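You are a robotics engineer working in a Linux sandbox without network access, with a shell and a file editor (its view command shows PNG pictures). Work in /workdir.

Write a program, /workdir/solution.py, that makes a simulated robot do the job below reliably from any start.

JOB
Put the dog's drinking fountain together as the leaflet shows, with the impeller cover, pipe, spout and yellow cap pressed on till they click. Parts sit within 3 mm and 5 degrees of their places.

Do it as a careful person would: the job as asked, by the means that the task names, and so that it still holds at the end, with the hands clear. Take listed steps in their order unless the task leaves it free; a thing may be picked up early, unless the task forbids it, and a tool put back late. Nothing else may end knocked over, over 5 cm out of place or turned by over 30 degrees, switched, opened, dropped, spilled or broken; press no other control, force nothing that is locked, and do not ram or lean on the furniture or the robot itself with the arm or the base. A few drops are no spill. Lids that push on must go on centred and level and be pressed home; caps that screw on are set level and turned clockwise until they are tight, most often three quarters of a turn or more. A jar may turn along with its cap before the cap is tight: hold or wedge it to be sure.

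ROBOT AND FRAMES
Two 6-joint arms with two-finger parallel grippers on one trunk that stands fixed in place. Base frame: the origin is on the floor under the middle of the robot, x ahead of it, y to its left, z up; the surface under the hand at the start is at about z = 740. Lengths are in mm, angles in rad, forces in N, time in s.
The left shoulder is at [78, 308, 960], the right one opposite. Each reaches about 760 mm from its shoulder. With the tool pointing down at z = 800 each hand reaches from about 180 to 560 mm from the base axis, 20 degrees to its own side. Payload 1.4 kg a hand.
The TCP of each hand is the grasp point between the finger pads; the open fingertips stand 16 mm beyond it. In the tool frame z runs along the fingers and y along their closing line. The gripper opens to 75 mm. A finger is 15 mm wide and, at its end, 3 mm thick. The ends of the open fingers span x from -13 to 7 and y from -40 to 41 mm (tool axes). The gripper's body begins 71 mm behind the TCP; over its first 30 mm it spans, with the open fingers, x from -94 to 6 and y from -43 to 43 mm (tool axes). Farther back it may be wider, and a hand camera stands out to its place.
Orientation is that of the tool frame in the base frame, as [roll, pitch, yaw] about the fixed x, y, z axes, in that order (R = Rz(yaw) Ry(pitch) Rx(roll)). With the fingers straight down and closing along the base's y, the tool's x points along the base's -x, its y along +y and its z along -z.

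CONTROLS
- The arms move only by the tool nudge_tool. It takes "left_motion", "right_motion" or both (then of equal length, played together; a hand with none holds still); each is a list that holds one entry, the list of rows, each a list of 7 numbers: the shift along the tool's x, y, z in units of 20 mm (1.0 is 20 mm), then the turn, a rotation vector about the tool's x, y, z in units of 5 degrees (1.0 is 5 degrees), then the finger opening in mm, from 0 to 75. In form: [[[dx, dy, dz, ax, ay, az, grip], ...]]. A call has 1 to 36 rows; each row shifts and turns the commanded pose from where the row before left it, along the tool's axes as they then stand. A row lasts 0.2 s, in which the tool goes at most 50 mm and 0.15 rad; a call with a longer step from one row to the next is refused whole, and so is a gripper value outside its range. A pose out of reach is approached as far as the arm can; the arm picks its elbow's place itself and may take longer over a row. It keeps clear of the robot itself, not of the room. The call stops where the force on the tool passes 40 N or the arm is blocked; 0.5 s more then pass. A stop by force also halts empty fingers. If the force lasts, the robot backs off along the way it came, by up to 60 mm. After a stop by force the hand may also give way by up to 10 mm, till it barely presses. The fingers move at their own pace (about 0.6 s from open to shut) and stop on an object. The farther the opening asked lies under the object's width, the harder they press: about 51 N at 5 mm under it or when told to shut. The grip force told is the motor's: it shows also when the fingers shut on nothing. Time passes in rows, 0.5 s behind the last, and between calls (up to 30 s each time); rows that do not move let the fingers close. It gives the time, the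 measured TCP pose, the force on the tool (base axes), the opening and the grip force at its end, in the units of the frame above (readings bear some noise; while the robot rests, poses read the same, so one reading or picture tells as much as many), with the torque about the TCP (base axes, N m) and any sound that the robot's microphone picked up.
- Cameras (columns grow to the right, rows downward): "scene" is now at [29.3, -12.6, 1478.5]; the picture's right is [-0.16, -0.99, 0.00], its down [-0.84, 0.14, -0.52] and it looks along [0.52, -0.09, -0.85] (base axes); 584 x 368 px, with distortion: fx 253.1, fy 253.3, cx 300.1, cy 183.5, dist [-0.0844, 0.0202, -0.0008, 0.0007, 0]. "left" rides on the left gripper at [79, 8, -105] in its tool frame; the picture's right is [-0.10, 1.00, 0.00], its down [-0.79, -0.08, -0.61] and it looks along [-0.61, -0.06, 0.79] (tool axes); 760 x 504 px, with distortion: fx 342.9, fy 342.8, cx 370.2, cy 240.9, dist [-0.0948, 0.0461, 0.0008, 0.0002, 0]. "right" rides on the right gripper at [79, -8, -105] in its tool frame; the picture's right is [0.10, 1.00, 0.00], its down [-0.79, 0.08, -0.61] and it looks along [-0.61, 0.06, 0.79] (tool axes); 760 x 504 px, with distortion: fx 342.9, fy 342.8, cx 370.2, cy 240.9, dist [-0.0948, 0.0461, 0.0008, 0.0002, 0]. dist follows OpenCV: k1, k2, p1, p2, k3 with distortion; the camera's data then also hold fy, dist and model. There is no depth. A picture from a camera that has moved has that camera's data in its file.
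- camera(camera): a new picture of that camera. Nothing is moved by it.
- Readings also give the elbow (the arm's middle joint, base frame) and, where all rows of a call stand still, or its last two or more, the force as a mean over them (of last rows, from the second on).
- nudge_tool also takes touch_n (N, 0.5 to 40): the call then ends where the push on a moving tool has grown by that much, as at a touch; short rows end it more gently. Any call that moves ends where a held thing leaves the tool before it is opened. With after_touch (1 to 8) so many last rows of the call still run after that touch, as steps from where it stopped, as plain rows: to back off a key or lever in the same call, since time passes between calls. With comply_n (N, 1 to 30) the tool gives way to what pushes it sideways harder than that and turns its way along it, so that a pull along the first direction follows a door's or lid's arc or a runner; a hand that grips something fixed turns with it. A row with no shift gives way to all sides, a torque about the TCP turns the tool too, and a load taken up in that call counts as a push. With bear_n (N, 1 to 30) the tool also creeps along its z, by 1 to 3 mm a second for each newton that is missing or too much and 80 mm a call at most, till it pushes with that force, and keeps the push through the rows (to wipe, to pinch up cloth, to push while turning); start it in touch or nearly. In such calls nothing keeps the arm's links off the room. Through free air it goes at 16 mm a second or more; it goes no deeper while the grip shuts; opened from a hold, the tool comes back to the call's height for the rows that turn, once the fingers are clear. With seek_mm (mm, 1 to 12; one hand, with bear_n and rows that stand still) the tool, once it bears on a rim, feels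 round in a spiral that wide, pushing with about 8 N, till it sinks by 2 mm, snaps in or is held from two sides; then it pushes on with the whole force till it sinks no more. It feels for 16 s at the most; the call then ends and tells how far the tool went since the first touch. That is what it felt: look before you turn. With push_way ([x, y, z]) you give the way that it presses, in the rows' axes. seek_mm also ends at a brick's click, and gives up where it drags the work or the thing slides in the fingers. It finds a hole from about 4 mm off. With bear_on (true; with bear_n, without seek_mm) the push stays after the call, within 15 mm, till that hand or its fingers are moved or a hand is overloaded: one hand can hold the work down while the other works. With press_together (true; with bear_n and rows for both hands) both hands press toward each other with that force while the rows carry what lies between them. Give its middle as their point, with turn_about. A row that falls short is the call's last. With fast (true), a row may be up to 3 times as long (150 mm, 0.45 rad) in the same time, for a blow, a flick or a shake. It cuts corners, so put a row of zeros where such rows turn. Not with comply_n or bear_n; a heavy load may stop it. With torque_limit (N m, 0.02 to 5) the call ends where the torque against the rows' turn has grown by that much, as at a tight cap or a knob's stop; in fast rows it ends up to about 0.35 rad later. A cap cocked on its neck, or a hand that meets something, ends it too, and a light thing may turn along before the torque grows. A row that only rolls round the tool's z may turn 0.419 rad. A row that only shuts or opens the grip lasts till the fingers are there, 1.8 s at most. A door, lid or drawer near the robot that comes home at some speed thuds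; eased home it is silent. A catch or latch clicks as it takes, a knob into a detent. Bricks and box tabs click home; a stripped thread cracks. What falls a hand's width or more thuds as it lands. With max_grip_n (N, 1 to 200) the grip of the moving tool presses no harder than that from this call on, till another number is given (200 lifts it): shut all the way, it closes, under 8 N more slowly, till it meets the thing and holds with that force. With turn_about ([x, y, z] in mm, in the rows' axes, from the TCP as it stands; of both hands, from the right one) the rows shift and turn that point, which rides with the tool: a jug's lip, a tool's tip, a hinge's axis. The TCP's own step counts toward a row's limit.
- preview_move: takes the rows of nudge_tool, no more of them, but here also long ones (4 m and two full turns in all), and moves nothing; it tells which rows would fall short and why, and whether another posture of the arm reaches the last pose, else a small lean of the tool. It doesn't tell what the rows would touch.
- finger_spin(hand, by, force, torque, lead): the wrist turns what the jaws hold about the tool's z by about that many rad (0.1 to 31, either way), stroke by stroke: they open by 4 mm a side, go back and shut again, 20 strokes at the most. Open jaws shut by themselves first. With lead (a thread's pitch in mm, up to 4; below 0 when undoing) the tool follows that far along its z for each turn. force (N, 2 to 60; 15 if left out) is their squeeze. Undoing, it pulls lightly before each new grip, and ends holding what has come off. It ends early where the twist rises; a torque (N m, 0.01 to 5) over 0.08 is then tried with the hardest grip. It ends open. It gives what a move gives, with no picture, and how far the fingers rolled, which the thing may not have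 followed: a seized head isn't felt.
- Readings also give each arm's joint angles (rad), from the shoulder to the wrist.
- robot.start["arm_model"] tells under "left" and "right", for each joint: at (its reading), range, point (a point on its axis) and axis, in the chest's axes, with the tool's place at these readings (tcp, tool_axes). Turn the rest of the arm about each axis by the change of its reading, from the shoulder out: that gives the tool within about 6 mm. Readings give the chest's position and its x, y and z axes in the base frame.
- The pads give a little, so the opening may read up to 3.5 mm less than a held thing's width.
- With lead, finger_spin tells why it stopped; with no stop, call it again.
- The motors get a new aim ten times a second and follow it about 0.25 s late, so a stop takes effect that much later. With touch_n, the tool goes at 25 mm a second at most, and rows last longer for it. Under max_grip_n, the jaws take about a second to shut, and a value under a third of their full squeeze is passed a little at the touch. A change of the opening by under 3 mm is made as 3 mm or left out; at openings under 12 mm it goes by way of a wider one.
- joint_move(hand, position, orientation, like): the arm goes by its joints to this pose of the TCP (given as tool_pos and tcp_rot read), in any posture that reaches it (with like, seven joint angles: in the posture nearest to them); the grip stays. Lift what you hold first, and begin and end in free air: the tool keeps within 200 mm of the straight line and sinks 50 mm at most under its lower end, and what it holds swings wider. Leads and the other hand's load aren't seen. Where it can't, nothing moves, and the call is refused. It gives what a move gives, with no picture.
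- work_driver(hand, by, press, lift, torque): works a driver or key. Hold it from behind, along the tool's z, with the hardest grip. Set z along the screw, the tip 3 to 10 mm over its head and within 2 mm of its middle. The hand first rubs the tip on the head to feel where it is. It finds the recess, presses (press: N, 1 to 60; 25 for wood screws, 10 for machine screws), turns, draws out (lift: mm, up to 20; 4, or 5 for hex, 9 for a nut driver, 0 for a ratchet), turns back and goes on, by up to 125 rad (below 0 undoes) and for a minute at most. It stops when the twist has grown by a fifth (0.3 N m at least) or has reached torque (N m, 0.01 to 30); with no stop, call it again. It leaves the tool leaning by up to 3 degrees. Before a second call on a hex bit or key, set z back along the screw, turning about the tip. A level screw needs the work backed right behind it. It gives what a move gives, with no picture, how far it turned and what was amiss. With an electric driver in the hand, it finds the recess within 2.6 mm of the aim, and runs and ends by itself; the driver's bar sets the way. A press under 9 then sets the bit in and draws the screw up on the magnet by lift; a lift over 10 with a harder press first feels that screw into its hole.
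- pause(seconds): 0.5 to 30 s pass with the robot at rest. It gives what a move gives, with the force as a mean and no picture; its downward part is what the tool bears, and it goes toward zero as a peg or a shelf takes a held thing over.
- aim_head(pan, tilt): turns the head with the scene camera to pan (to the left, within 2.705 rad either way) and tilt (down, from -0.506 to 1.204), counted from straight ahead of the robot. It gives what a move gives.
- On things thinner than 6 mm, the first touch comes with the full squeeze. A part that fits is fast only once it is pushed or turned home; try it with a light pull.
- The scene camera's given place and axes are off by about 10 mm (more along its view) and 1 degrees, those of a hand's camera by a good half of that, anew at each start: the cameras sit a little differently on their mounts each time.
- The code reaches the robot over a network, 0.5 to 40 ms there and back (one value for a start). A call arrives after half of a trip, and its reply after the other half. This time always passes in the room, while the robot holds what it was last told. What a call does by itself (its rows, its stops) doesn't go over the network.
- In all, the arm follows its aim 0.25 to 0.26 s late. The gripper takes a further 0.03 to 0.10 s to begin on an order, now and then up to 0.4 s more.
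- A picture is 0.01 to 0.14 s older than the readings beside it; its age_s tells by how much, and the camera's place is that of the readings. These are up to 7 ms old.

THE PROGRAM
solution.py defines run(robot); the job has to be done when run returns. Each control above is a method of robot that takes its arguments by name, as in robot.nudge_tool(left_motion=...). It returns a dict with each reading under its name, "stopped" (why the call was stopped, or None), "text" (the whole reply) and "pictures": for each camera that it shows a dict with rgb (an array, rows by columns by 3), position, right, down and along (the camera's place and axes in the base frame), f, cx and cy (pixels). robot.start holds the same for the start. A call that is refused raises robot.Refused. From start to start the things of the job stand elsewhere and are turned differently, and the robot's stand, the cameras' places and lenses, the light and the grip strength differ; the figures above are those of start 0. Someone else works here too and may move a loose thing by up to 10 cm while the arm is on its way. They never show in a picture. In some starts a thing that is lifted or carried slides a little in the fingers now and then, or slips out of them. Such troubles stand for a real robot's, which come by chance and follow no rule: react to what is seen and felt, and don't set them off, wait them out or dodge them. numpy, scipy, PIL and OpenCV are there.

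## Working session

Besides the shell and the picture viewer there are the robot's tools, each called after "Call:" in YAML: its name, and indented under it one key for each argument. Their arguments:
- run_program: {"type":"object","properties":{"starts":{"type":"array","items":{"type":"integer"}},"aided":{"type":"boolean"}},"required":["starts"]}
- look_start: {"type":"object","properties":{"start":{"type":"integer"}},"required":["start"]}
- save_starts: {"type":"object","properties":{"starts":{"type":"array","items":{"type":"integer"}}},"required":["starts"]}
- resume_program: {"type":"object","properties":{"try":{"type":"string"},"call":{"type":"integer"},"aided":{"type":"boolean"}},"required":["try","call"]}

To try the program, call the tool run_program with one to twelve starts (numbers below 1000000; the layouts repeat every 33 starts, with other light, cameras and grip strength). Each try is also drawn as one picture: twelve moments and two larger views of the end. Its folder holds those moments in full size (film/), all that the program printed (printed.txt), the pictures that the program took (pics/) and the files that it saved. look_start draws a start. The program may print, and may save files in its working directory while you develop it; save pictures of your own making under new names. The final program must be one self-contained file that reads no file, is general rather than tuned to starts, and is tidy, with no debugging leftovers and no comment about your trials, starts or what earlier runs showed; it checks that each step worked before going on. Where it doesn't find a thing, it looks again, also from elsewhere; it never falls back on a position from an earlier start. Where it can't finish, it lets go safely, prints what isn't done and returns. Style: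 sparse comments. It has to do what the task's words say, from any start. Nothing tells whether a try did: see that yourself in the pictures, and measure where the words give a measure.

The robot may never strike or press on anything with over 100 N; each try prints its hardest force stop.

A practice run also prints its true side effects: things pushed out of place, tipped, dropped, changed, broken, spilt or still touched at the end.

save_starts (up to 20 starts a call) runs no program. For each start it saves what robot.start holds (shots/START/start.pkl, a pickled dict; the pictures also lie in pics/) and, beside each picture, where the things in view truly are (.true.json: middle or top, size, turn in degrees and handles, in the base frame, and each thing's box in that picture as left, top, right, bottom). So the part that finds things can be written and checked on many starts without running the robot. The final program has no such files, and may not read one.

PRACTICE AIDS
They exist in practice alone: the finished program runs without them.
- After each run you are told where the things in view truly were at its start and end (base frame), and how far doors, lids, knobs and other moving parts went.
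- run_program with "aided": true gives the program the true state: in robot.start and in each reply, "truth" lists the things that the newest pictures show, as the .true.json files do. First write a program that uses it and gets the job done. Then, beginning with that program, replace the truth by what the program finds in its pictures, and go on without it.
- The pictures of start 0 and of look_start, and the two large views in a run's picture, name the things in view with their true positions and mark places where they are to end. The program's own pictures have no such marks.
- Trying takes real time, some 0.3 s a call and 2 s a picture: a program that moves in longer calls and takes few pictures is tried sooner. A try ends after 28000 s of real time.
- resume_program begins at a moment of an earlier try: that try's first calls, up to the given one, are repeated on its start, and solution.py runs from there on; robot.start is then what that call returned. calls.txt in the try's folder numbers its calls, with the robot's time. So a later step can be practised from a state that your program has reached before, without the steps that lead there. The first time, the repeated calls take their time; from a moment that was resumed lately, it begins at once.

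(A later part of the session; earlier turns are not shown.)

```bash
cd /workdir && cat dev/t49.py; awk '/== foam ring/,/== riser pipe/' runs/023_start157/log.txt | cut -c1-220; awk '/== foam ring/,/== riser pipe/' runs/023_start158/log.txt | cut -c1-220
```

```text
import glob,re,sys
for pre in sys.argv[1:]:
  for d in sorted(glob.glob(f'/workdir/runs/{pre}*')):
    on=False;o=[];last=''
    for l in open(d+'/log.txt'):
        if l.startswith('=='):on='ring' in l
        if not on:continue
        w=l.split()
        if w[0]=='took':o.append('took'+w[3])
        if w[0]=='TROUBLE':o.append('!')
        if w[0]=='slid':o.append('F%s'%re.search(r'F\[(.*?)\]',l).group(1).split()[2])
        if w[0]=='look':last=l
        if w[0]=='release':
            m=re.search(r'seat\[(.*?)\].*relerr\[(.*?)\]',last)
            if m:
                a=[float(x)+float(y) for x,y in zip(m.group(1).split(),m.group(2).split())];o.append('rel %s (%.1f %.1f %.1f)'%(last.split()[3],*a))
        if w[0]=='recapture':o.append('-> t'+w[-1][1:])
        if w[0]=='TAMP':o.append('TAMP')
    print(d[-12:],*o)
== foam ring #101 t125
 plan right cost 0.3 lean 0 seat
  look #104 t132 w67.6 ring [ 374.  -261.2  761.1] t5.9 s0.86 true[ 1.   0.2 -0.1] t6 | bas70 boa64 cov66 rin86 pip58 dis69 spo70 cap63
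 settle ring [ 374.  -261.2  761.1] t5.9 s0.86 true[ 1.   0.2 -0.1] t6
 plan right cost 0.3 lean 0 seat
  look #106 t134 w67.6 ring [ 374.  -261.1  761.2] t6.0 s0.83 true[ 1.   0.1 -0.2] t6 | boa59 cov64 rin83 dis75 spo74 cap61
  look #108 t136 w67.6 ring [ 373.9 -261.1  761.2] t6.0 s0.74 true[ 1.1  0.1 -0.2] t6 | boa64 rin74 dis55 cap60
 took #109 t138 w48.1
  look #111 t139 w41.5 ring [ 376.7 -259.7  783.3] t6.2 s0.68 true[ 0.3 -0.3 -0.3] t6 | boa63 cov51 rin68 dis78
  look #113 t142 w40.0 ring [449.8 -71.8 874.9] t0.9 s0.74 true[ 0.2 -0.2 -0.9] t0 seat[-1.1 -2.1 90.8] relerr[-0.7 -0.  -0.8] | bas63 boa78 boa84 mot36 cov66 rin74 pip61 dis47 spo80 cap76
  look #115 t146 w40.0 ring [451.1 -70.8 813.5] t0.5 s0.62 true[-0.1 -0.2 -0.5] t1 seat[-0.1 -0.9 29.6] relerr[-0.9 -0.  -0.6] | bas52 cov39 rin62
  look #117 t147 w40.0 ring [452.8 -69.8 812.8] t0.3 s0.63 true[ 0.2  0.8 -0.8] t0 seat[ 1.7  0.2 29. ] relerr[-0.6  0.9 -1. ] | bas50 mot37 cov38 rin63
  look #119 t149 w40.0 ring [450.  -70.5 803.4] t0.6 s0.58 true[-0.  -0.5 -0.4] t1 seat[-1.2 -0.7 19.6] relerr[-0.8 -0.4 -0.6] | bas50 cov35 rin58
  look #121 t150 w40.0 ring [449.7 -70.5 804. ] t0.4 s0.56 true[ 0.3  0.5 -0. ] t1 seat[-1.5 -0.6 20.3] relerr[-0.4  0.6 -0.3] | bas48 cov39 rin56
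  look #123 t151 w40.0 ring [451.3 -69.6 805.8] t0.0 s0.58 true[-0.3  0.6 -0.8] t1 seat[ 0.1  0.4 22.1] relerr[-1.   0.7 -1.1] | bas50 cov37 rin58
  slid #125 t153 F[ 3.4  2.6 -0.3] w54.5 off[ 1.2  1.5 19.2] tilt0.5 miss [1.1 1.4 3.7]
  relax #126 t154 F[4.9 3.  0. ] w54.5 off[ 2.1  2.3 21.2] tilt0.9
 release #126 t154
  look #129 t156 w63.5 ring [451.1 -70.  787.9] t0.0 s0.58 MISS1 true[2.9 5.  5.1] t28 seat[-0.   0.   4.2] relerr[3.1 5.1 4.7] | bas54 -cov -rin
 recapture ring [454.1 -65.6 794.3] t28.2 s0.89 true[-0.1  0.6 -1.3] t28
 plan right cost 0.8 lean 35 seat
  look #131 t159 w67.6 ring [454.1 -65.5 794.2] t28.4 s0.90 true[-0.1  0.5 -1.2] t28 | bas57 boa74 cov56 rin90 pip60 fil53 fil61
 settle ring [454.1 -65.5 794.2] t28.4 s0.90 true[-0.1  0.5 -1.2] t28
 plan right cost 0.8 lean 35 seat
  look #133 t161 w67.6 ring [454.1 -65.3 794.1] t28.4 s0.88 true[-0.1  0.3 -1.1] t28 | bas49!22 boa83 cov62 rin88 fil48 fil50
  look #135 t162 w67.6 ring [454.1 -65.3 793.9] t28.3 s0.74 true[-0.1  0.3 -0.9] t28 | bas50 mot41 rin74 fil49 fil41
  look #137 t163 w67.6 ring [454.1 -65.3 793.7] t28.3 s0.76 true[-0.1  0.3 -0.7] t28 | bas48 mot37 rin76 fil52 fil41
 took #138 t166 w55.4
  look #140 t167 w55.4 ring [454.1 -65.1 817.1] t28.2 s0.77 true[-0.1  0.1 -0.1] t28 seat[-0.   0.1 34.9] relerr[-0.1  0.3 -0.5] | bas53 mot40 cov61 rin77 fil46 fil48
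  look #142 t170 w55.4 ring [450.  -67.7 886.5] t0.4 s0.65 true[-0.  -0.3 -0.5] t0 seat[ -0.9   2.2 102.9] relerr[-0.  -0.  -0.9] | bas66 boa78 cov56 rin65 pip48 pla67 fil56 fil59
  look #144 t171 w55.4 ring [450.4 -71.2 816.6] t0.2 s0.61 true[ 0.6 -0.8  0.4] t0 seat[-0.5 -1.5 33.1] relerr[ 0.6 -0.4 -0.1] | bas52 mot35 cov56 rin61 pla64 fil53
  look #146 t172 w55.4 ring [450.9 -70.7 810. ] t0.2 s0.61 true[ 0.1 -0.3  0. ] t0 seat[-0.1 -1.  26.5] relerr[ 0.1  0.1 -0.5] | bas59 rin61 pla64 fil54
  look #148 t173 w55.4 ring [451.5 -70.3 806.2] t0.0 s0.62 true[ 0.5 -0.7 -0.2] t0 seat[ 0.5 -0.6 22.8] relerr[ 0.6 -0.3 -0.8] | bas60 rin62 pla67 fil62
  slid #150 t175 F[ 0.4 -0.5  1. ] w55.4 off[ 0.5 -0.1 16.1] tilt0.0 miss [ 0.5 -0.   0.6]
  relax #151 t176 F[-1.7 -0.3  0.2] w55.4 off[ 0.2 -0.8 16.3] tilt0.1
 release #151 t176
  look #154 t178 w63.5 ring [451.1 -70.4 784.3] t0.3 s0.76 true[ 0.9  0.4 -0.3] t0 seat[ 0.  -0.6  0.9] relerr[ 1.   0.7 -0.9] | bas56 cov68 rin76 pla66 fil45
 recapture ring [451.1 -70.4 784.3] t0.3 s0.76 true[ 0.9  0.4 -0.3] t0
 OK #154 t178 ring [451.1 -70.4 784.3] t0.3 s0.76 true[ 0.9  0.4 -0.3] t0 [ 0.  -0.6  0.9] 87/77 TRUE r1 z0 t0
== pipe #154 t178
 plan left cost 1.0 lean 21 seat
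  look #157 t187 w29.9 pipe [578.9 122.7 786.5] t0.2 s0.73 true[-0.9  0.3  1.5] t0 | bas72 pip73 dis54
 settle pipe [578.9 122.7 786.5] t0.2 s0.73 true[-0.9  0.3  1.5] t0
 plan left cost 1.0 lean 21 seat
  look #159 t188 w29.9 pipe [578.8 122.7 786.5] t0.2 s0.73 true[-0.8  0.3  1.5] t0 | boa88 pip73
  look #161 t190 w29.9 pipe [578.8 122.7 786.5] t0.2 s0.65 true[-0.8  0.3  1.5] t0 | boa92 pip65
  look #163 t190 w29.9 pipe [578.8 122.7 786.5] t0.2 s0.62 true[-0.8  0.3  1.5] t0 | boa91 pip62
 took #164 t192 w16.2
  look #166 t193 w16.2 pipe [578.1 123.1 808. ] t0.6 s0.65 true[-1.1 -1.1  1. ] t0 | boa90 pip65
  look #168 t195 w16.2 pipe [442.4 -66.7 900.8] t0.4 s0.73 true[ 0.6 -1.3 -0.8] t1 seat[-8.7  3.3 71.3] relerr[ 0.7 -1.  -1.3] | bas55 boa81 cov64 rin83 pip73 dis62 spo76 cap77
  look #170 t197 w16.2 pipe [450.1 -69.9 855.3] t0.2 s0.71 true[ 0.9 -1.1 -1.3] t1 seat[-0.8 -0.1 25.7] relerr[ 0.9 -0.9 -1.7] | bas57 boa81 cov53 rin82 pip71 dis64 spo74 cap73
  look #172 t198 w16.2 pipe [449.8 -70.  848.7] t0.2 s0.68 true[ 1.2 -1.  -0.7] t0 seat[-1.1 -0.2 19.1] relerr[ 1.2 -0.9 -1.1] | bas55 boa83 cov52 rin82 pip68 dis49 spo72 cap68
  look #174 t199 w16.2 pipe [451.6 -70.1 846.5] t0.2 s0.69 true[ 1.4 -1.9 -1.5] t0 seat[ 0.7 -0.3 16.9] relerr[ 1.3 -1.8 -1.9] | bas59 boa80 cov56 rin85 pip69 dis50 spo72 cap72
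  slid #175 t200 F[ 2.2 -3.1  6.9] w16.2 off[ 2.1 -2.1 13. ] tilt0.8 miss [ 1.4 -1.6 14.5]
  push [-0. -0. -7.] #176 t202 F[-5.2  4.4  9.6] w16.2 off[ 1.1 -1.3 11.4] tilt0.8
  push [ -0.  -0. -12.] #177 t203 F[ 0.1 -0.8 14.7] w16.2 off[ 0.7 -1.3 10.7] tilt0.6
  relax #178 t204 F[-3.   2.4 -0.3] w16.2 off[ 1.7 -1.6 14.1] tilt0.8
  look #179 t204 w16.2 pipe [452.1 -70.6 843.6] t0.8 s0.65 true[ 1.9 -1.4 -1.6] t0 seat[ 1.6 -1.  14. ] relerr[ 1.8 -1.3 -2. ] | bas57 boa81 cov56 rin84 pip65 dis50 spo72 cap72
  look #181 t205 w16.2 pipe [452.  -70.5 854.6] t0.5 s0.71 true[ 2.  -1.5 -1.6] t0 seat[ 1.4 -0.6 24.9] relerr[ 1.9 -1.5 -1.9] | bas56 boa81 cov57 rin83 pip71 dis65 spo74 cap78
  look #183 t206 w16.2 pipe [451.5 -69.8 851.1] t0.2 s0.70 true[ 1.5 -2.2 -2.1] t0 seat[ 0.6  0.  21.5] relerr[ 1.4 -2.2 -2.5] | bas56 boa88 cov56 rin83 pip70 dis63 spo76 cap76
  look #185 t207 w16.2 pipe [451.2 -69.8 843.6] t0.2 s0.68 true[ 1.8 -1.2 -1.6] t1 seat[ 0.3  0.4 14. ] relerr[ 1.7 -1.3 -2. ] | bas59 boa85 cov59 rin84 pip68 dis51 spo73 cap71
  slid #186 t208 F[ 0.6 -0.8  7. ] w16.2 off[ 0.5  1.  11.5] tilt0.1 miss [ 0.4  1.  13. ]
  #187 {'heard': 'snap'}
  push [-0. -0. -7.] #187 t210 F[-3.2  3.5  7.7] w16.2 off[-2.8  2.1  0. ] tilt0.7
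  relax #188 t211 F[ 2.8 -2.4 -0.1] w16.2 off[-0.3  2.8  2.4] tilt0.5
  look #189 t211 w16.2 pipe [450.6 -69.1 832.4] t2.5 s0.51 true[ 1.4 -0.9 -2.4] t1 seat[ 0.7 -0.5  2.9] relerr[ 1.4 -0.8 -2.8] | bas58 boa84 cov51 rin82 pip51 dis52 spo72 cap64
 release #189 t211
  look #192 t213 w26.1 pipe [449.9 -68.8 833.3] t3.4 s0.72 true[ 1.1 -0.2 -3.3] t0 seat[ 0.8 -0.6  3.8] relerr[ 0.9 -1.  -3.7] | bas56 boa81 cov52 rin81 pip72 dis65 spo76 cap83
 OK #192 t213 pipe [449.9 -68.8 833.3] t3.4 s0.72 true[ 1.1 -0.2 -3.3] t0 [ 0.8 -0.6  3.8] 74/85 TRUE r1 z0 t0
== filter plate #192 t213
 plan left cost 0.6 lean 28 seat
  look #194 t217 w42.0 plate [483.2 343.4 760.9] t0.1 s0.82 true[-0.2 -0.4  0.1] t0 | boa92 pla82
 settle plate [483.2 343.4 760.9] t0.1 s0.82 true[-0.2 -0.4  0.1] t0
 plan left cost 0.5 lean 28 seat
  look #196 t219 w42.0 plate [483.2 343.4 760.9] t0.1 s0.65 true[-0.2 -0.4  0.1] t0 | boa97 pla65
  look #198 t220 w42.0 plate [483.2 343.4 760.8] t0.1 s0.60 true[-0.2 -0.4  0.2] t0 | pla60
 took #199 t221 w29.0
  look #201 t222 w21.2 plate [481.4 343.5 762.5] t1.1 s0.38 true[-2.4 -0.5 -1.5] t0 | pla38!355
  #202 {'stopped': 'stopped in row 1 (left hand): the held thing left the tool; the commanded pose is now the measured one'}
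 TROUBLE stopped in row 1 (left hand): the held thing left the tool; the commanded pose is now the measured one #202 t223
  look #209 t231 w41.5 plate [480.  342.9 760.5] t0.4 s0.47 true[-1.   0.1  0.5] t0 | boa90 pla47 fil81
 settle plate [480.  342.9 760.5] t0.4 s0.47 true[-1.   0.1  0.5] t0
 plan left cost 0.6 lean 35 seat
  look #211 t233 w41.5 plate [480.3 342.8 760.6] t0.4 s0.38 true[-1.3  0.2  0.4] t0 | boa92 pla38
 find plate [480.3 342.8 760.6] t0.4 s0.38 true[-1.3  0.2  0.4] t0
 settle plate [480.3 342.8 760.6] t0.4 s0.38 true[-1.3  0.2  0.4] t0
 plan left cost 0.7 lean 35 seat
  look #213 t239 w41.5 plate [480.3 343.  760.6] t0.3 s0.44 true[-1.3 -0.   0.4] t0 | boa96 pla44
  look #215 t240 w41.5 plate [480.3 343.  760.6] t0.4 s0.32 true[-1.3 -0.   0.4] t0 | boa94 pla32
  look #217 t241 w41.5 plate [480.2 343.  760.6] t0.3 s0.34 true[-1.2  0.   0.4] t0 | boa92 pla34
 took #218 t242 w29.0
  look #220 t243 w29.0 plate [476.5 343.1 779.7] t1.4 s0.37 true[-1.5  0.9 -0.7] t1 | boa93 pla37
  look #222 t246 w28.7 plate [447.9  43.4 901.3] t0.7 s0.39 true[-0.9  0.6  0.7] t1 | boa87 pla39!291 dis42
  look #224 t248 w28.7 plate [449.  -69.2 908.2] t0.6 s0.38 true[-0.   1.2 -1.2] t0 seat[-1.7  0.2 90.1] relerr[-0.5  1.8 -1.1] | boa73 pla38 dis65
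  look #226 t249 w28.7 plate [450.9 -66.8 893. ] t0.7 s0.38 true[-0.9 -0.2 -1. ] t0 seat[ 0.2  2.6 74.8] relerr[-1.3  0.4 -0.8] | boa79 pla38 dis69
  look #228 t250 w28.7 plate [449.2 -68.3 885.1] t0.5 s0.40 true[-0.2  0.3 -1.1] t0 seat[-1.4  1.1 67. ] relerr[-0.6  0.9 -1. ] | boa79 pla40 dis65
  look #230 t251 w28.7 plate [449.8 -69.9 881.9] t0.1 s0.39 true[-0.8  0.9 -0.9] t0 seat[-0.8 -0.5 63.8] relerr[-1.2  1.5 -0.8] | boa82 pla39 dis55
  look #232 t252 w28.7 plate [451.  -69.4 883.9] t0.2 s0.40 true[-1.  -0.6 -0.9] t0 seat[ 0.4 -0.1 65.8] relerr[-1.4  0.  -0.8] | boa80 pla40 dis70
  slid #233 t254 F[ 0.2  0.5 -0.2] w28.7 off[-0.6 -0.4 51.3] tilt0.1 miss [-0.7 -0.3  1.3]
  look #234 t254 w28.7 plate [450.  -69.5 869.2] t0.2 s0.38 true[-0.   0.5 -0.2] t0 seat[-0.5 -0.2 51.1] relerr[-0.5  1.1 -0.1] | boa71 pla38 dis52
  slid #235 t256 F[-2.2  2.1 -0.6] w28.7 off[-0.6 -0.7  0.6] tilt0.2 miss [-0.6 -0.6  2.1]
  push [-0. -0. -7.] #236 t258 F[-0.8  2.3  5. ] w28.7 off[-1.3 -0.8 -0.9] tilt0.2
  relax #237 t259 F[-2.1  1.5 -0.1] w28.7 off[-0.3 -1.6  1.4] tilt0.2
  look #238 t259 w28.7 plate [450.2 -70.6 819. ] t0.1 s0.35 true[ 0.8  0.6 -1. ] t0 seat[-0.2 -0.6  0.9] relerr[ 0.2  0.6 -0.9] | bas61 boa84 pip60 pla35 dis59
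 release #238 t259
  look #241 t261 w37.7 plate [450.6 -69.8 818.5] t0.2 s0.38 true[ 0.4 -0.2 -0.5] t0 seat[-0.1 -0.5  0.4] relerr[-0.   0.5 -0.4] | bas61 boa82 pip67 pla38 dis54 spo46
 OK #241 t261 plate [450.6 -69.8 818.5] t0.2 s0.38 true[ 0.4 -0.2 -0.5] t0 [-0.1 -0.5  0.4] 41/90 TRUE r0 z0 t0
== carbon filter #241 t261
 plan left cost 1.6 lean 35 seat
  look #243 t266 w53.9 filter [356.8 298.6 758.5] t0.8 s0.56 true[-0.8 -0.6 -0.5] t0 | bas58 boa83 boa89 pip45 pla47 fil67 dis56
 settle filter [356.8 298.6 758.5] t0.8 s0.56 true[-0.8 -0.6 -0.5] t0
 plan left cost 1.6 lean 35 seat
  look #245 t268 w53.9 filter [356.8 298.7 758.5] t0.7 s0.62 true[-0.8 -0.7 -0.5] t0 | bas69 boa79 fil62 fil64
  look #247 t270 w53.9 filter [356.8 298.7 758.5] t0.6 s0.57 true[-0.8 -0.7 -0.5] t0 | bas79 boa78 fil57 fil70
 took #248 t271 w40.9
  look #250 t272 w40.9 filter [358.1 297.9 781.6] t0.3 s0.61 true[-1.1  0.1 -0.6] t0 | bas58 boa80 pip58 fil61 fil65
  look #252 t277 w40.9 filter [ 491.8 -102.5  904.8] t0.4 s0.62 true[-0.8  0.5 -0.8] t1 seat[ 0.9  1.4 85.7] relerr[-0.8 -0.1 -0.4] | boa80 pip38 pla34 fil62 dis64 spo78 cap82
  look #254 t278 w40.9 filter [ 494.1 -101.6  838.8] t0.1 s0.53 true[-1.1  1.6 -0.8] t0 seat[ 3.1  2.3 19.6] relerr[-1.1  0.9 -0.3] | boa79 pip76 pla52 fil53 dis55
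  look #256 t279 w40.9 filter [ 490.5 -103.5  833.1] t0.2 s0.52 true[-0.5  1.5 -0.1] t0 seat[-0.6  0.3 14. ] relerr[-0.5  0.8  0.4] | boa76 pip71 pla48 fil52 dis56
  look #258 t280 w40.9 filter [ 491.3 -103.4  826.3] t0.2 s0.54 true[-1.3  1.4 -0.3] t0 seat[0.1 0.3 7.2] relerr[-1.   1.   0.2] | boa77 pip68!41 pla50!16 fil54 dis54
  slid #259 t281 F[-0.4  1.1  1.1] w40.9 off[-0.6 -1.3 -0.1] tilt0.1 miss [-0.6 -1.2  1.4]
  push [-0. -0. -7.] #260 t283 F[-0.8  0.9  6.4] w40.9 off[-1.1 -1.5 -1.7] tilt0.1
  push [ -0.  -0. -12.] #261 t284 F[-2.3  2.8 11.2] w40.9 off[-2.6 -2.1 -3.5] tilt0.1
  relax #262 t286 F[-2.3  2.9  0.1] w40.9 off[-1.5 -4.2  0.3] tilt0.5
  look #263 t286 w40.9 filter [ 491.  -106.5  819.1] t0.6 s0.54 true[-1.   1.5 -0.1] t0 seat[ 0.5 -2.1 -0.1] relerr[-0.9  0.9  0.4] | boa65 pip72!30 pla50 dis58
 release #263 t286
  look #266 t288 w49.9 filter [ 491.1 -106.4  819.2] t0.9 s0.48 true[-1.1  1.4 -0.2] t0 seat[ 0.6 -2.1 -0. ] relerr[-0.9  0.9  0.3] | boa77 pip65 pla47 fil48 dis53
 OK #266 t288 filter [ 491.1 -106.4  819.2] t0.9 s0.48 true[-1.1  1.4 -0.2] t0 [ 0.6 -2.1 -0. ] 56/77 TRUE r0 z0 t0
== carbon filter #266 t288
 plan left cost 0.5 lean 14 seat
  look #268 t291 w53.9 filter [358.8 158.9 758.6] t0.6 s0.74 true[ 0.2  0.1 -0.6] t0 | bas61 boa83 boa89 pla43 fil74 dis45
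 settle filter [358.8 158.9 758.6] t0.6 s0.74 true[ 0.2  0.1 -0.6] t0
 plan left cost 0.5 lean 14 seat
  look #270 t294 w53.9 filter [358.8 158.9 758.6] t0.6 s0.73 true[ 0.2  0.1 -0.6] t0 | bas60 boa87 fil73
  look #272 t295 w53.9 filter [358.8 158.9 758.6] t0.6 s0.68 true[ 0.2  0.1 -0.6] t0 | bas65 boa74 fil68
 took #273 t297 w40.9
  look #275 t298 w40.9 filter [358.6 159.  779.7] t0.4 s0.63 true[-0.6  0.  -0.7] t0 | bas55 boa70 fil63
  look #277 t301 w40.9 filter [410.3 -36.5 903.3] t0.4 s0.67 true[-0.3 -0.5 -1.3] t1 seat[-1.5  0.1 83.9] relerr[-0.1 -1.  -0.7] | bas66 boa81 fil67 dis68 cap77
  look #279 t302 w40.9 filter [413.3 -36.9 840.8] t0.3 s0.64 true[-0.3 -0.1 -0.8] t1 seat[ 1.6 -0.4 21.5] relerr[-0.2 -0.6 -0.3] | bas67 boa83 pip54 fil58 fil64 -pla
  look #281 t304 w40.9 filter [410.7 -36.  832.4] t0.2 s0.67 true[ 0.3  0.  -0.4] t1 seat[-1.   0.5 13.1] relerr[ 0.4 -0.4  0. ] | bas66 boa81 pip58 fil55 fil67 -pla
  look #283 t305 w40.9 filter [412.2 -37.1 828.6] t0.2 s0.67 true[-0.2  0.1 -0.6] t0 seat[ 0.6 -0.7  9.4] relerr[-0.2 -0.3 -0.3] | bas68 boa81 pip61 pla32 fil58 fil67
  look #285 t306 w40.9 filter [411.6 -36.6 828.6] t0.1 s0.66 true[-0.6 -0.4 -0.6] t0 seat[ 0.1 -0.1  9.4] relerr[-0.7 -0.8 -0.2] | bas68 boa82 pip61 pla32 fil54 fil66
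< truncated lines 162-280 >
...6 -0.5  0.1] t1 seat[-0.6  0.6 28.2] relerr[-0.3 -0.5 -0.2] | bas69 cov68 rin89 pip69 pla64
  look #158 t177 w16.6 pipe [ 466.8 -155.2  850.2] t0.4 s0.69 true[ 1.2 -0.8 -0.2] t1 seat[-0.   0.8 20.6] relerr[ 0.3 -0.7 -0.6] | bas70 cov61 rin87 pip69 pla63
  look #160 t178 w16.6 pipe [ 467.4 -155.7  844.1] t0.0 s0.68 true[ 0.6 -0.3 -0.1] t0 seat[ 0.2  0.2 14.5] relerr[-0.3 -0.2 -0.5] | bas65 cov60 rin86 pip68 pla65
  slid #161 t179 F[-4.1 -0.4 10.5] w16.6 off[1.4 0.6 9.2] tilt0.3 miss [ 1.1  0.6 10.7]
  push [-0. -0. -7.] #162 t180 F[-0.7 -0.1  6.8] w16.6 off[-2.5 -0.6 -0.4] tilt0.3
  push [ -0.  -0. -12.] #163 t182 F[-4.2 -1.7 11.7] w16.6 off[-2.9  0.1 -1.7] tilt0.4
  #164 {'heard': 'snap'}
  push [ -0.  -0. -17.] #164 t183 F[-3.7 -0.8 16.8] w16.6 off[-4.6 -0.3 -4.2] tilt0.7
  relax #165 t184 F[-1.9  0.2 -0.4] w16.6 off[-1.2  0.5 -0.3] tilt0.1
  look #166 t184 w16.6 pipe [ 466.5 -156.   829.6] t1.0 s0.62 true[ 0.5 -1.   0.4] t1 seat[ 0.1 -0.   0.1] relerr[-0.5  0.1 -0.1] | bas60 cov68 rin86 pip62 pla64
 release #166 t184
  look #169 t187 w25.6 pipe [ 466.4 -156.3  830.4] t0.9 s0.75 true[ 1.6 -0.7 -0.4] t0 seat[-0.2 -0.2  0.9] relerr[ 0.7  0.5 -0.9] | bas70 cov55 rin88 pip75 pla67
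 OK #169 t187 pipe [ 466.4 -156.3  830.4] t0.9 s0.75 true[ 1.6 -0.7 -0.4] t0 [-0.2 -0.2  0.9] 85/56 TRUE r0 z0 t0
== filter plate #169 t187
 plan left cost 0.9 lean 42 seat
  look #172 t193 w42.2 plate [540.3 251.  762.3] t0.4 s0.67 true[ 1.7 -1.  -1.3] t0 | 
 settle plate [540.3 251.  762.3] t0.4 s0.67 true[ 1.7 -1.  -1.3] t0
 plan left cost 0.9 lean 42 seat
  look #174 t195 w42.2 plate [540.3 250.6 762.2] t0.3 s0.62 true[ 1.7 -0.6 -1.2] t0 | pla62
  look #176 t196 w42.2 plate [540.3 250.6 762.2] t0.3 s0.54 true[ 1.7 -0.6 -1.2] t0 | pla54
 took #177 t198 w29.0
  look #179 t199 w29.0 plate [536.4 251.6 779.7] t1.3 s0.55 true[ 0.6 -0.6 -1.7] t1 | pla55
  look #181 t202 w29.0 plate [465.  -44.2 906.9] t1.6 s0.55 true[-0.  -0.8 -2.9] t1 | boa47 pla55 dis58 spo66
  look #183 t204 w29.0 plate [ 466.2 -153.6  906.3] t0.3 s0.52 true[ 1.8  0.6 -3.3] t0 seat[-0.7  2.6 88.3] relerr[ 0.7  1.5 -3.3] | boa47 pla52 spo65
  look #185 t205 w29.0 plate [ 467.3 -154.1  890.6] t0.7 s0.53 true[ 0.7  0.1 -3.6] t1 seat[ 0.4  2.1 72.6] relerr[-0.5  1.1 -3.6] | boa59 pla53 spo69
  look #187 t206 w29.0 plate [ 465.5 -155.   883.5] t0.3 s0.54 true[ 1.5  1.  -3.5] t1 seat[-1.4  1.2 65.5] relerr[ 0.4  1.9 -3.5] | boa59 pla54 spo69
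  look #189 t207 w29.0 plate [ 468.4 -155.4  886.2] t0.1 s0.53 true[ 0.6 -0.6 -3.2] t1 seat[ 1.6  0.6 68.3] relerr[-0.6  0.4 -3.3] | pla53 spo71
  look #191 t208 w29.0 plate [ 467.2 -156.9  886.6] t0.3 s0.53 true[ 1.8 -0.1 -3.6] t0 seat[ 0.5 -0.8 68.6] relerr[ 0.6  0.8 -3.6] | boa57 pla53 spo70
  look #193 t209 w29.0 plate [ 467.2 -155.9  881.8] t0.1 s0.53 true[ 0.8 -1.1 -3.8] t1 seat[ 0.4  0.2 63.8] relerr[-0.4 -0.2 -3.8] | boa47 pla53 spo68
  slid #194 t210 F[ 0.2 -0.2 -0.2] w29.0 off[-1.8  0.2 47.4] tilt0.5 miss [-1.6  0.1 -2.6]
  look #195 t210 w29.0 plate [ 465.4 -155.8  865.3] t0.4 s0.52 true[ 1.6 -0.2 -3.3] t1 seat[-1.5  0.3 47.3] relerr[ 0.4  0.7 -3.3] | boa50 pla52 spo75
  slid #196 t213 F[ 2.8 -3.   2.1] w29.0 off[ 1.5 -0.9  4.6] tilt0.4 miss [ 1.5 -0.8  6.1]
  push [-0. -0. -7.] #197 t214 F[0.  0.6 8.2] w29.0 off[ 0.2 -0.2  1.7] tilt0.3
  relax #198 t216 F[ 1.5 -2.2 -1.6] w29.0 off[ 2.  -0.6  4.7] tilt0.3
  look #199 t216 w29.0 plate [ 468.  -156.5  819.1] t0.2 s0.59 true[ 1.  -0.5 -1.1] t0 seat[0.1 0.1 1.1] relerr[ 0.8 -0.1 -1.1] | bas57!20 pip72 pla59 spo49
 release #199 t216
  look #202 t218 w38.1 plate [ 467.7 -157.3  818.6] t0.3 s0.68 true[ 1.3  0.3 -0.6] t0 seat[-0.2 -0.2  0.6] relerr[ 1.2  0.2 -0.6] | bas47 boa44 pip60 pla68 dis54 spo74
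 OK #202 t218 plate [ 467.7 -157.3  818.6] t0.3 s0.68 true[ 1.3  0.3 -0.6] t0 [-0.2 -0.2  0.6] 72/91 TRUE r1 z0 t0
== carbon filter #202 t218
 plan left cost 1.0 lean 28 seat
  look #204 t221 w54.1 filter [355.9 184.  758.7] t0.4 s0.83 true[ 0.1 -0.  -0.7] t0 | bas56 boa87 pip49 pla63 fil83 dis53
 settle filter [355.9 184.  758.7] t0.4 s0.83 true[ 0.1 -0.  -0.7] t0
 plan left cost 1.0 lean 28 seat
  look #206 t224 w54.1 filter [355.7 184.  758.7] t0.3 s0.63 true[ 0.3 -0.  -0.7] t0 | bas55 boa83 fil63 fil79
  look #208 t225 w54.1 filter [355.7 184.  758.8] t0.3 s0.58 true[ 0.3 -0.  -0.8] t0 | bas70 boa84 fil58 fil77
 took #209 t226 w40.0
  look #211 t228 w40.0 filter [356.4 185.1 781.1] t0.2 s0.54 true[ 0.6 -0.1 -1.1] t0 | bas55 boa84 fil54 fil76
  look #213 t232 w40.0 filter [ 457.6 -101.6  901.5] t0.4 s0.56 true[ 0.4 -0.4 -0.5] t0 seat[-4.3  4.  82.2] relerr[-0.2 -0.6 -0. ] | bas48 boa62 pip43 pla67 fil56 dis56 spo73
  look #215 t233 w40.0 filter [ 461.5 -105.7  836.8] t0.2 s0.49 true[-0.5  0.7 -0.8] t0 seat[-0.5 -0.  17.6] relerr[-1.1  0.4 -0.4] | bas65 boa62 pla57 fil49 dis56 spo81
  look #217 t234 w40.0 filter [ 462.3 -106.6  834.2] t0.1 s0.45 true[-0.3  0.6 -1.2] t0 seat[ 0.3 -0.8 15.1] relerr[-0.9  0.2 -0.8] | bas65 boa61 pla58 fil45 dis59 spo79
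  look #219 t236 w40.0 filter [ 462.5 -105.8  827.8] t0.2 s0.41 true[-0.5  0.8 -0.8] t0 seat[0.4 0.1 8.6] relerr[-0.9  0.3 -0.4] | bas65 boa56 pla58 fil41 dis59 spo79
  slid #220 t237 F[ 1.2 -1.   2.2] w40.0 off[ 0.6 -0.8  1.4] tilt0.3 miss [ 0.6 -0.7  2.9]
  push [-0. -0. -7.] #221 t238 F[-2.5  2.5  5.8] w40.0 off[ 0.1 -0.5 -0.9] tilt0.1
  push [ -0.  -0. -12.] #222 t240 F[-2.1  1.7 11. ] w40.0 off[-0.4 -0.1 -2. ] tilt0.1
  relax #223 t241 F[ 5.  -4.7  1.1] w40.0 off[ 1.1 -1.2  1.6] tilt0.6
  look #224 t241 w40.0 filter [ 462.6 -106.6  819.9] t0.3 s0.49 true[-0.6  0.6 -0.9] t0 seat[ 0.2 -0.7  0.7] relerr[-0.9  0.1 -0.5] | bas69 boa64 pla60 fil49 dis56 spo80
 release #224 t241
  look #227 t244 w49.9 filter [ 462.2 -106.7  819.8] t0.5 s0.58 true[-0.2  0.7 -0.8] t0 seat[-0.1 -0.8  0.6] relerr[-0.6  0.1 -0.4] | bas65 boa62 pla58 fil58 dis55 spo85
 OK #227 t244 filter [ 462.2 -106.7  819.8] t0.5 s0.58 true[-0.2  0.7 -0.8] t0 [-0.1 -0.8  0.6] 63/87 TRUE r1 z0 t0
== carbon filter #227 t244
 plan right cost 1.2 lean 35 seat
  look #230 t254 w53.6 filter [310.4 250.6 759.2] t0.6 s0.77 true[ 0.6 -0.6 -1.2] t0 | boa96 fil77
 settle filter [310.4 250.6 759.2] t0.6 s0.77 true[ 0.6 -0.6 -1.2] t0
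 plan right cost 1.2 lean 35 seat
  look #232 t257 w53.6 filter [310.4 250.4 759.4] t0.5 s0.58 true[ 0.6 -0.4 -1.4] t0 | boa81 fil58
  look #234 t258 w53.6 filter [310.4 250.4 759.4] t0.5 s0.57 true[ 0.6 -0.4 -1.4] t0 | boa78 fil57
 took #235 t259 w41.0
  look #237 t260 w41.0 filter [310.8 247.6 775.9] t0.8 s0.57 true[ 0.2 -0.6 -2.9] t1 | boa75 fil57
  look #239 t265 w41.0 filter [ 475.8 -206.9  910.4] t0.6 s0.65 true[-1.8  0.9  0.6] t1 seat[ 0.7  2.8 91.4] relerr[-1.9 -0.1  0.8] | bas65 pip76 pla71 fil76 fil65 cap80
  look #241 t266 w41.0 filter [ 474.6 -210.   840.3] t0.1 s0.60 true[-0.6  1.  -0.3] t0 seat[-0.5 -0.7 21.3] relerr[-0.8  0.3 -0.1] | bas59 boa95 pip71 pla63 fil74 fil60 cap82
  look #243 t268 w41.0 filter [ 474.2 -209.9  832.2] t0.1 s0.59 true[-1.2  0.9 -0.2] t0 seat[-0.9 -0.7 13.2] relerr[-1.4  0.3  0. ] | bas56 boa94 pip79 pla59 fil73 fil59 cap81
  look #245 t268 w41.0 filter [ 474.6 -209.3  827.3] t0.2 s0.58 true[-0.6  0.3 -0.3] t0 seat[-0.5 -0.3  8.4] relerr[-0.8 -0.1 -0.1] | bas61 boa95 pip78 pla59 fil72 fil58 cap82
  slid #246 t270 F[-2.3 -0.6  3.6] w41.0 off[0.6 0.8 0.5] tilt0.1 miss [0.7 0.8 2. ]
  push [-0. -0. -7.] #247 t271 F[-2.3 -0.6  5.2] w41.0 off[-0.  -0.5 -0.4] tilt0.2
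  push [ -0.  -0. -12.] #248 t272 F[-3.4 -0.7 11.4] w41.0 off[-0.8  0.7 -1.4] tilt0.2
  relax #249 t273 F[1.7 0.3 1.5] w41.0 off[0.9 0.9 1.3] tilt0.5
  look #250 t273 w41.0 filter [ 475.5 -208.7  819.9] t0.3 s0.51 true[-0.5 -0.3  0.1] t0 seat[0.4 0.2 1. ] relerr[-0.8 -0.6  0.3] | bas66 boa96 pla60 fil76 fil51 cap82
 release #250 t273
  look #253 t276 w49.9 filter [ 475.1 -208.7  820.1] t0.2 s0.64 true[-0.1 -0.3 -0.1] t0 seat[0.1 0.1 1.1] relerr[-0.4 -0.5  0.2] | bas57 pip80 pla59 fil75 fil64 cap83
 OK #253 t276 filter [ 475.1 -208.7  820.1] t0.2 s0.64 true[-0.1 -0.3 -0.1] t0 [0.1 0.1 1.1] 69/88 TRUE r0 z1 t0
== dish #253 t276
 plan right cost 0.4 lean 14 seat
  look #255 t279 w47.0 dish [ 497.4 -529.1  761. ] t4.8 s0.67 true[-0.4  2.1  1. ] t5 | dis67 cap79
 settle dish [ 497.4 -529.1  761. ] t4.8 s0.67 true[-0.4  2.1  1. ] t5
 plan right cost 0.4 lean 14 seat
  look #257 t281 w47.0 dish [ 497.4 -528.9  761. ] t4.8 s0.71 true[-0.4  1.9  1. ] t5 | dis71
  look #259 t282 w47.0 dish [ 497.4 -528.8  761.1] t4.8 s0.68 true[-0.4  1.8  0.9] t5 | dis68
 took #260 t284 w35.2
  look #262 t285 w35.2 dish [ 493.4 -527.9  776.3] t5.3 s0.70 true[ 0.6  2.9 -0.3] t5 | dis70
  look #264 t288 w35.2 dish [ 467.1 -263.5  918.6] t0.9 s0.73 true[-0.1  0.5  0.4] t1 | boa81 dis73
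  look #266 t290 w35.2 dish [ 467.9 -155.7  908.1] t0.6 s0.79 true[ 0.1  0.7 -0.1] t0 seat[-0.5  1.  69. ] relerr[ 0.2  1.  -0. ] | dis79
  look #268 t290 w35.2 dish [ 469.3 -156.5  897.9] t0.4 s0.78 true[-1.3  2.5 -1.9] t0 seat[ 1.1  0.3 58.9] relerr[-1.1  2.8 -1.9] | dis78 cap75
  look #270 t292 w35.2 dish [ 466.8 -156.   887.5] t0.3 s0.78 true[ 0.2  1.  -0.5] t0 seat[-1.6  0.7 48.5] relerr[ 0.4  1.3 -0.5] | boa83 dis78 cap76
  look #272 t293 w35.2 dish [ 467.9 -156.8  883. ] t0.4 s0.78 true[-0.9  1.8 -1. ] t0 seat[-0.4 -0.1 44. ] relerr[-0.8  2.1 -1. ] | boa84 dis78 cap82
  slid #273 t294 F[ 0.1  0.  -1.4] w35.2 off[-0.  -0.3 31. ] tilt0.3 miss [-0.1 -0.2  1. ]
  look #274 t294 w35.2 dish [ 468.3 -156.9  870.2] t0.2 s0.75 true[-0.3  0.9 -0.2] t1 seat[ 0.1 -0.3 31.2] relerr[-0.2  1.3 -0.2] | boa86 dis75 cap81
  slid #275 t296 F[4.  2.5 0.1] w35.2 off[ 0.2 -1.1  1.9] tilt0.1 miss [ 0.1 -1.1  3.4]
  push [-0. -0. -7.] #276 t297 F[2.3 2.  5.4] w35.2 off[-1.  -0.3 -0.2] tilt0.2
  relax #277 t298 F[ 2.   0.4 -1.6] w35.2 off[-0.1 -0.8  0.9] tilt0.1
  look #278 t298 w35.2 dish [ 468.1 -157.1  839.5] t0.5 s0.73 true[-0.1  1.1 -0.5] t0 seat[-0.1  0.4  0.5] relerr[-0.2  0.6 -0.5] | boa86 pip47 dis73 cap80
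 release #278 t298
  look #281 t300 w44.2 dish [ 468.1 -157.2  839.6] t0.4 s0.70 true[-0.1  1.2 -0.6] t0 seat[-0.1  0.4  0.6] relerr[-0.1  0.6 -0.6] | boa85 pip52 dis70 cap82
 OK #281 t300 dish [ 468.1 -157.2  839.6] t0.4 s0.70 true[-0.1  1.2 -0.6] t0 [-0.1  0.4  0.6] 72/96 TRUE r1 z0 t0
== spout #281 t300
 plan right cost 0.8 lean 0 seat
  look #283 t304 w63.2 spout [ 318.3 -426.6  760.8] t17.1 s0.69 true[0.7 1.6 0.2] t17 | boa84 dis71 spo69 cap72
 settle spout [ 318.3 -426.6  760.8] t17.1 s0.69 true[0.7 1.6 0.2] t17
 plan right cost 0.8 lean 0 seat
  look #285 t306 w63.2 spout [ 318.2 -426.6  760.9] t17.0 s0.68 true[0.8 1.6 0.1] t17 | boa82 spo68
  look #287 t308 w63.2 spout [ 318.2 -426.5  761. ] t17.1 s0.62 true[0.8 1.5 0. ] t17 | boa86 spo62
  look #289 t309 w63.2 spout [ 318.2 -426.5  761. ] t17.1 s0.62 true[ 0.8  1.5 -0. ] t17 | boa84 spo62
 took #290 t310 w50.9
  look #292 t311 w50.9 spout [ 320.  -426.2  784. ] t17.1 s0.64 true[0.  1.2 0. ] t18 | boa75 spo64 cap75
  look #294 t315 w50.9 spout [ 469.5 -155.3  914.4] t0.6 s0.69 true[ 0.5  1.3 -0.4] t0 seat[ 1.5  2.7 44.5] relerr[ 0.5  0.5 -0.7] | boa66 boa96 dis63 spo69 cap79
  look #296 t316 w50.9 spout [ 468.  -156.9  892.5] t0.6 s0.63 true[-0.   0.9  0.5] t1 seat[-0.2  0.7 22.6] relerr[0.1 0.3 0.2] | boa64 boa93 dis61 spo63 cap84
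  look #298 t317 w50.9 spout [ 469.  -157.6  889.8] t0.5 s0.64 true[-0.   1.6  0.2] t0 seat[ 0.7  0.  20. ] relerr[ 0.2  1.  -0.2] | boa56 dis59 spo64 cap80
  look #300 t318 w50.9 spout [ 468.9 -157.8  885.8] t0.3 s0.65 true[0.1 0.8 0.2] t1 seat[ 0.7 -0.2 15.9] relerr[ 0.4  0.2 -0.1] | boa60 dis64 spo65 cap79
  slid #301 t319 F[1.2 0.6 5.2] w50.9 off[-1.  -0.6  0.8] tilt0.1 miss [-0.9 -0.6  2.3]
  push [-0. -0. -7.] #302 t320 F[-2.3  0.3  6.6] w50.9 off[-1.2 -1.   0.3] tilt0.1
  push [ -0.  -0. -12.] #303 t321 F[ 0.4  1.8 10.6] w50.9 off[-1.2 -1.  -0.6] tilt0.2
  #304 {'heard': 'snap'}
  push [ -0.  -0. -17.] #304 t322 F[-0.5 -0.7 15.7] w50.9 off[-1.1 -1.1 -2.6] tilt0.5
  relax #305 t323 F[1.4 1.1 1.3] w50.9 off[-0.6 -1.1  0.7] tilt0.4
  look #306 t323 w50.9 spout [ 467.7 -158.4  870.3] t0.6 s0.67 true[-0.7  1.4 -0.3] t0 seat[-0.8 -0.7  0.5] relerr[-0.4  0.8 -0.7] | boa64 dis74 spo67 cap78
 release #306 t323
  look #309 t326 w59.8 spout [ 467.4 -157.2  870.5] t0.3 s0.76 true[ 0.6  0.2 -0.5] t0 seat[-1.   0.5  0.6] relerr[ 0.9 -0.4 -0.8] | boa68 boa95 dis72 spo76 cap77
 OK #309 t326 spout [ 467.4 -157.2  870.5] t0.3 s0.76 true[ 0.6  0.2 -0.5] t0 [-1.   0.5  0.6] 79/93 TRUE r0 z0 t0
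== yellow cap #309 t326
 plan right cost 3.1 lean 14 seat
 STOPS #310 t329 [ 0.5 -2.1  4.7 -2.4 -0.   0.7] [-153.6  153.6]
  look #311 t329 w32.8 cap [ 565.6 -359.4  754.7] t0.0 s0.77 true[-0.6  1.4  2.3] t0 | boa84 cap77
 settle cap [ 565.6 -359.4  754.7] t0.0 s0.77 true[-0.6  1.4  2.3] t0
 plan right cost 3.0 lean 0 seat
  look #316 t336 w32.8 cap [ 565.4 -359.3  754.8] t0.0 s0.79 true[-0.4  1.3  2.2] t0 | boa82 cap79
  look #318 t338 w32.8 cap [ 565.3 -359.2  754.9] t0.0 s0.71 true[-0.3  1.2  2.1] t0 | boa75 cap71
  look #320 t338 w32.8 cap [ 565.2 -359.2  755. ] t0.1 s0.76 true[-0.2  1.2  2. ] t0 | boa79 cap76
 took #322 t340 w20.6
  look #324 t342 w20.6 cap [ 564.  -360.3  775.2] t0.1 s0.72 true[-0.   2.3  0.8] t0 | boa80 cap72
  look #326 t346 w20.6 cap [ 468.3 -155.4  920.7] t0.1 s0.76 true[1.7 0.4 0.3] t0 seat[ 1.   1.9 36.5] relerr[1.  0.1 0.5] | boa70 boa91 dis50 spo75 cap76
  look #328 t347 w20.6 cap [ 467.2 -156.2  905.9] t0.1 s0.76 true[1.8 0.2 0.1] t0 seat[ 0.1  1.2 21.5] relerr[ 0.9 -0.1  0.5] | boa74 boa90 dis48 spo78 cap76
  look #330 t348 w20.6 cap [ 466.6 -156.8  900.5] t0.1 s0.76 true[ 1.4  0.8 -0.5] t0 seat[-0.3  0.6 16. ] relerr[ 0.4  0.4 -0. ] | boa83 boa86 dis47 spo82 cap76
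  look #332 t349 w20.6 cap [ 467.8 -157.5  896. ] t0.4 s0.76 true[1.2 0.5 0. ] t1 seat[ 1.  -0.1 11.5] relerr[0.  0.1 0.5] | boa89 dis50 spo80 cap76
  look #334 t350 w20.6 cap [ 465.3 -157.6  894.9] t0.5 s0.76 true[2.7 0.6 0.1] t1 seat[-1.5 -0.2 10.4] relerr[1.4 0.2 0.6] | boa89 dis48 spo84 cap76
  look #336 t350 w20.6 cap [ 466.4 -157.8  895.1] t0.1 s0.76 true[ 1.6  0.8 -0.1] t1 seat[-0.3 -0.3 10.5] relerr[0.3 0.3 0.5] | boa88 dis48 spo85 cap76
  slid #337 t352 F[4.2 1.5 5.1] w20.6 off[ 0.1 -0.   0.7] tilt0.3 miss [ 0.1 -0.1  2.2]
  push [-0. -0. -7.] #338 t353 F[-2.4 -1.4  5.5] w20.6 off[-0.7 -0.2 -0.4] tilt0.2
  push [ -0.  -0. -12.] #339 t354 F[-5.8 -1.7  9.7] w20.6 off[-1.1  0.3 -1.4] tilt0.3
  #340 {'heard': 'snap'}
  push [ -0.  -0. -17.] #340 t355 F[ 2.3  1.6 15.9] w20.6 off[-1.1 -0.3 -2.5] tilt0.5
  relax #341 t356 F[-2.1 -0.4 -1.1] w20.6 off[-1.9  1.   0.2] tilt0.5
  look #342 t356 w20.6 cap [ 466.  -157.1  884.6] t0.4 s0.77 true[ 2.   1.1 -0.6] t0 seat[-0.6  0.3 -0.1] relerr[ 0.6 -0.3  0.1] | boa78 boa89 dis45 spo82 cap77
 release #342 t356
  look #345 t358 w29.8 cap [ 465.3 -157.6  886.6] t0.6 s0.73 true[ 2.7  0.6 -2.6] t0 seat[-1.2 -0.   1.9] relerr[ 1.3  0.1 -1.9] | boa81 boa87 dis46 spo81 cap73
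 OK #345 t358 cap [ 465.3 -157.6  886.6] t0.6 s0.73 true[ 2.7  0.6 -2.6] t0 [-1.2 -0.   1.9] 77/93 TRUE r0 z0 t0
end cpu 80 #346 t362
```

```bash
cd /workdir && grep -n -A3 -E "^(RING|COVER|MOTOR) " src/b_shapes.py | cut -c1-200; for d in runs/023_*; do echo $d $(awk '/== foam ring/{f=1} /== pipe/{f=0} f' $d/log.txt | grep -E "slid|relax|recapture" | sed -E 's/#[0-9]+ t[0-9]+//; s/ring \[[^]]*\]//; s/F\[[^]]*\]//; s/s0\.[0-9]+ true\[[^]]*\]//; s/tilt[0-9.]+//' | head -3 | tr -s ' ' ); done
```

```text
201:MOTOR = Shape('motor', [Lathe([
202-    (0, 0, PLAIN, 'black'), (19.8, 0, ROUND), (20.5, .5, SHARP), (20.5, 23.7, SHARP), (12.5, 23.7, ROUND),
203-    (12.5, 26, ROUND), (11.5, 28, SHARP), (8.9, 28, SHARP), (7.9, 26.5, PLAIN), (7.9, 10, PLAIN), (0, 10, PLAIN)])],
204-    (20.8, 12, 23), .36)
--
208:COVER = Shape('impeller cover', [Lathe([
209-    (13, 0, SHARP, 'grey'), (16.2, 0, ROUND), (16.9, .5, SHARP), (16.9, 17.4, ROUND), (15.6, 19, SHARP),
210-    (5.3, 19, SHARP), (5.3, 29.8, ROUND), (4.4, 31, ROUND, None), (3.2, 31, SHARP), (3.2, 17, PLAIN),
211-    (13, 17, PLAIN)])], (16.9, 5, 17), .4)
212:RING = Shape('foam ring', [Lathe([
213-    (17.7, 1, SHARP, 'blue'), (19, 0, PLAIN), (27.1, 0, ROUND), (27.9, .9, SHARP), (27.9, 22.9, SHARP),
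214-    (27, 24, ROUND), (17.7, 24, SHARP, None)])], (27.9, 6, 23), .52, soft=True)
215-PIPE = Shape('pipe', [Lathe([
runs/023_start157 slid w54.5 off[ 1.2 1.5 19.2] miss [1.1 1.4 3.7] relax w54.5 off[ 2.1 2.3 21.2] recapture t28.2 t28
runs/023_start158 slid w52.0 off[ 0.4 0.8 16. ] miss [0.3 0.7 0.5] relax w52.0 off[ 0.4 1.2 16.4] recapture t0.2 t0
runs/023_start159 slid w54.4 off[ 0.4 0.4 15.6] miss [0.3 0.3 0.1] relax w54.7 off[ 0.1 -0.4 14.9] recapture t0.3 t0
runs/023_start160 slid w50.9 off[ 1.8 0.3 21.1] miss [1.7 0.4 5.6] relax w50.4 off[ 2.4 0.5 22.1] recapture t34.6 t34
runs/023_start161 slid w53.3 off[ 0.5 1.7 19.8] miss [0.4 1.6 4.3] relax w55.1 off[ 1.1 1.9 21.6] recapture t0.2 t0
runs/023_start162 slid w51.6 off[ 0.6 -0.2 16.3] miss [ 0.6 -0.1 0.8] relax w52.3 off[ 1.6 1.1 16.4] recapture t0.2 t0
runs/023_start163 slid w53.5 off[ 0.4 -0.4 14.7] miss [ 0.4 -0.4 -0.8] relax w53.9 off[-0.6 1.1 15.9] recapture t0.1 t0
runs/023_start164 slid w51.5 off[-0.7 0.8 18.5] miss [-0.6 0.7 3. ] relax w51.7 off[-0.9 1.2 19.4] recapture t14.1 t14
runs/023_start173 slid w51.9 off[ 0.1 -0.4 19.7] miss [ 0.1 -0.5 4.2] relax w51.9 off[-1.2 0.1 19.1] recapture t35.4 t36
runs/023_start174 slid w52.6 off[ 0.3 0.6 16. ] miss [0.3 0.4 0.5] relax w53.8 off[ 0.3 0.5 16.1] recapture t0.2 t0
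runs/023_start175 slid w52.0 off[-1. -0. 14.2] miss [-0.9 0. -1.3] relax w51.7 off[-1.4 0.1 14. ] recapture t0.0 t0
runs/023_start188 slid w61.8 off[-0.1 1.9 16.4] miss [-0.2 1.7 0.9] relax w53.6 off[-0.4 1.7 16.6] recapture t37.6 t37
```

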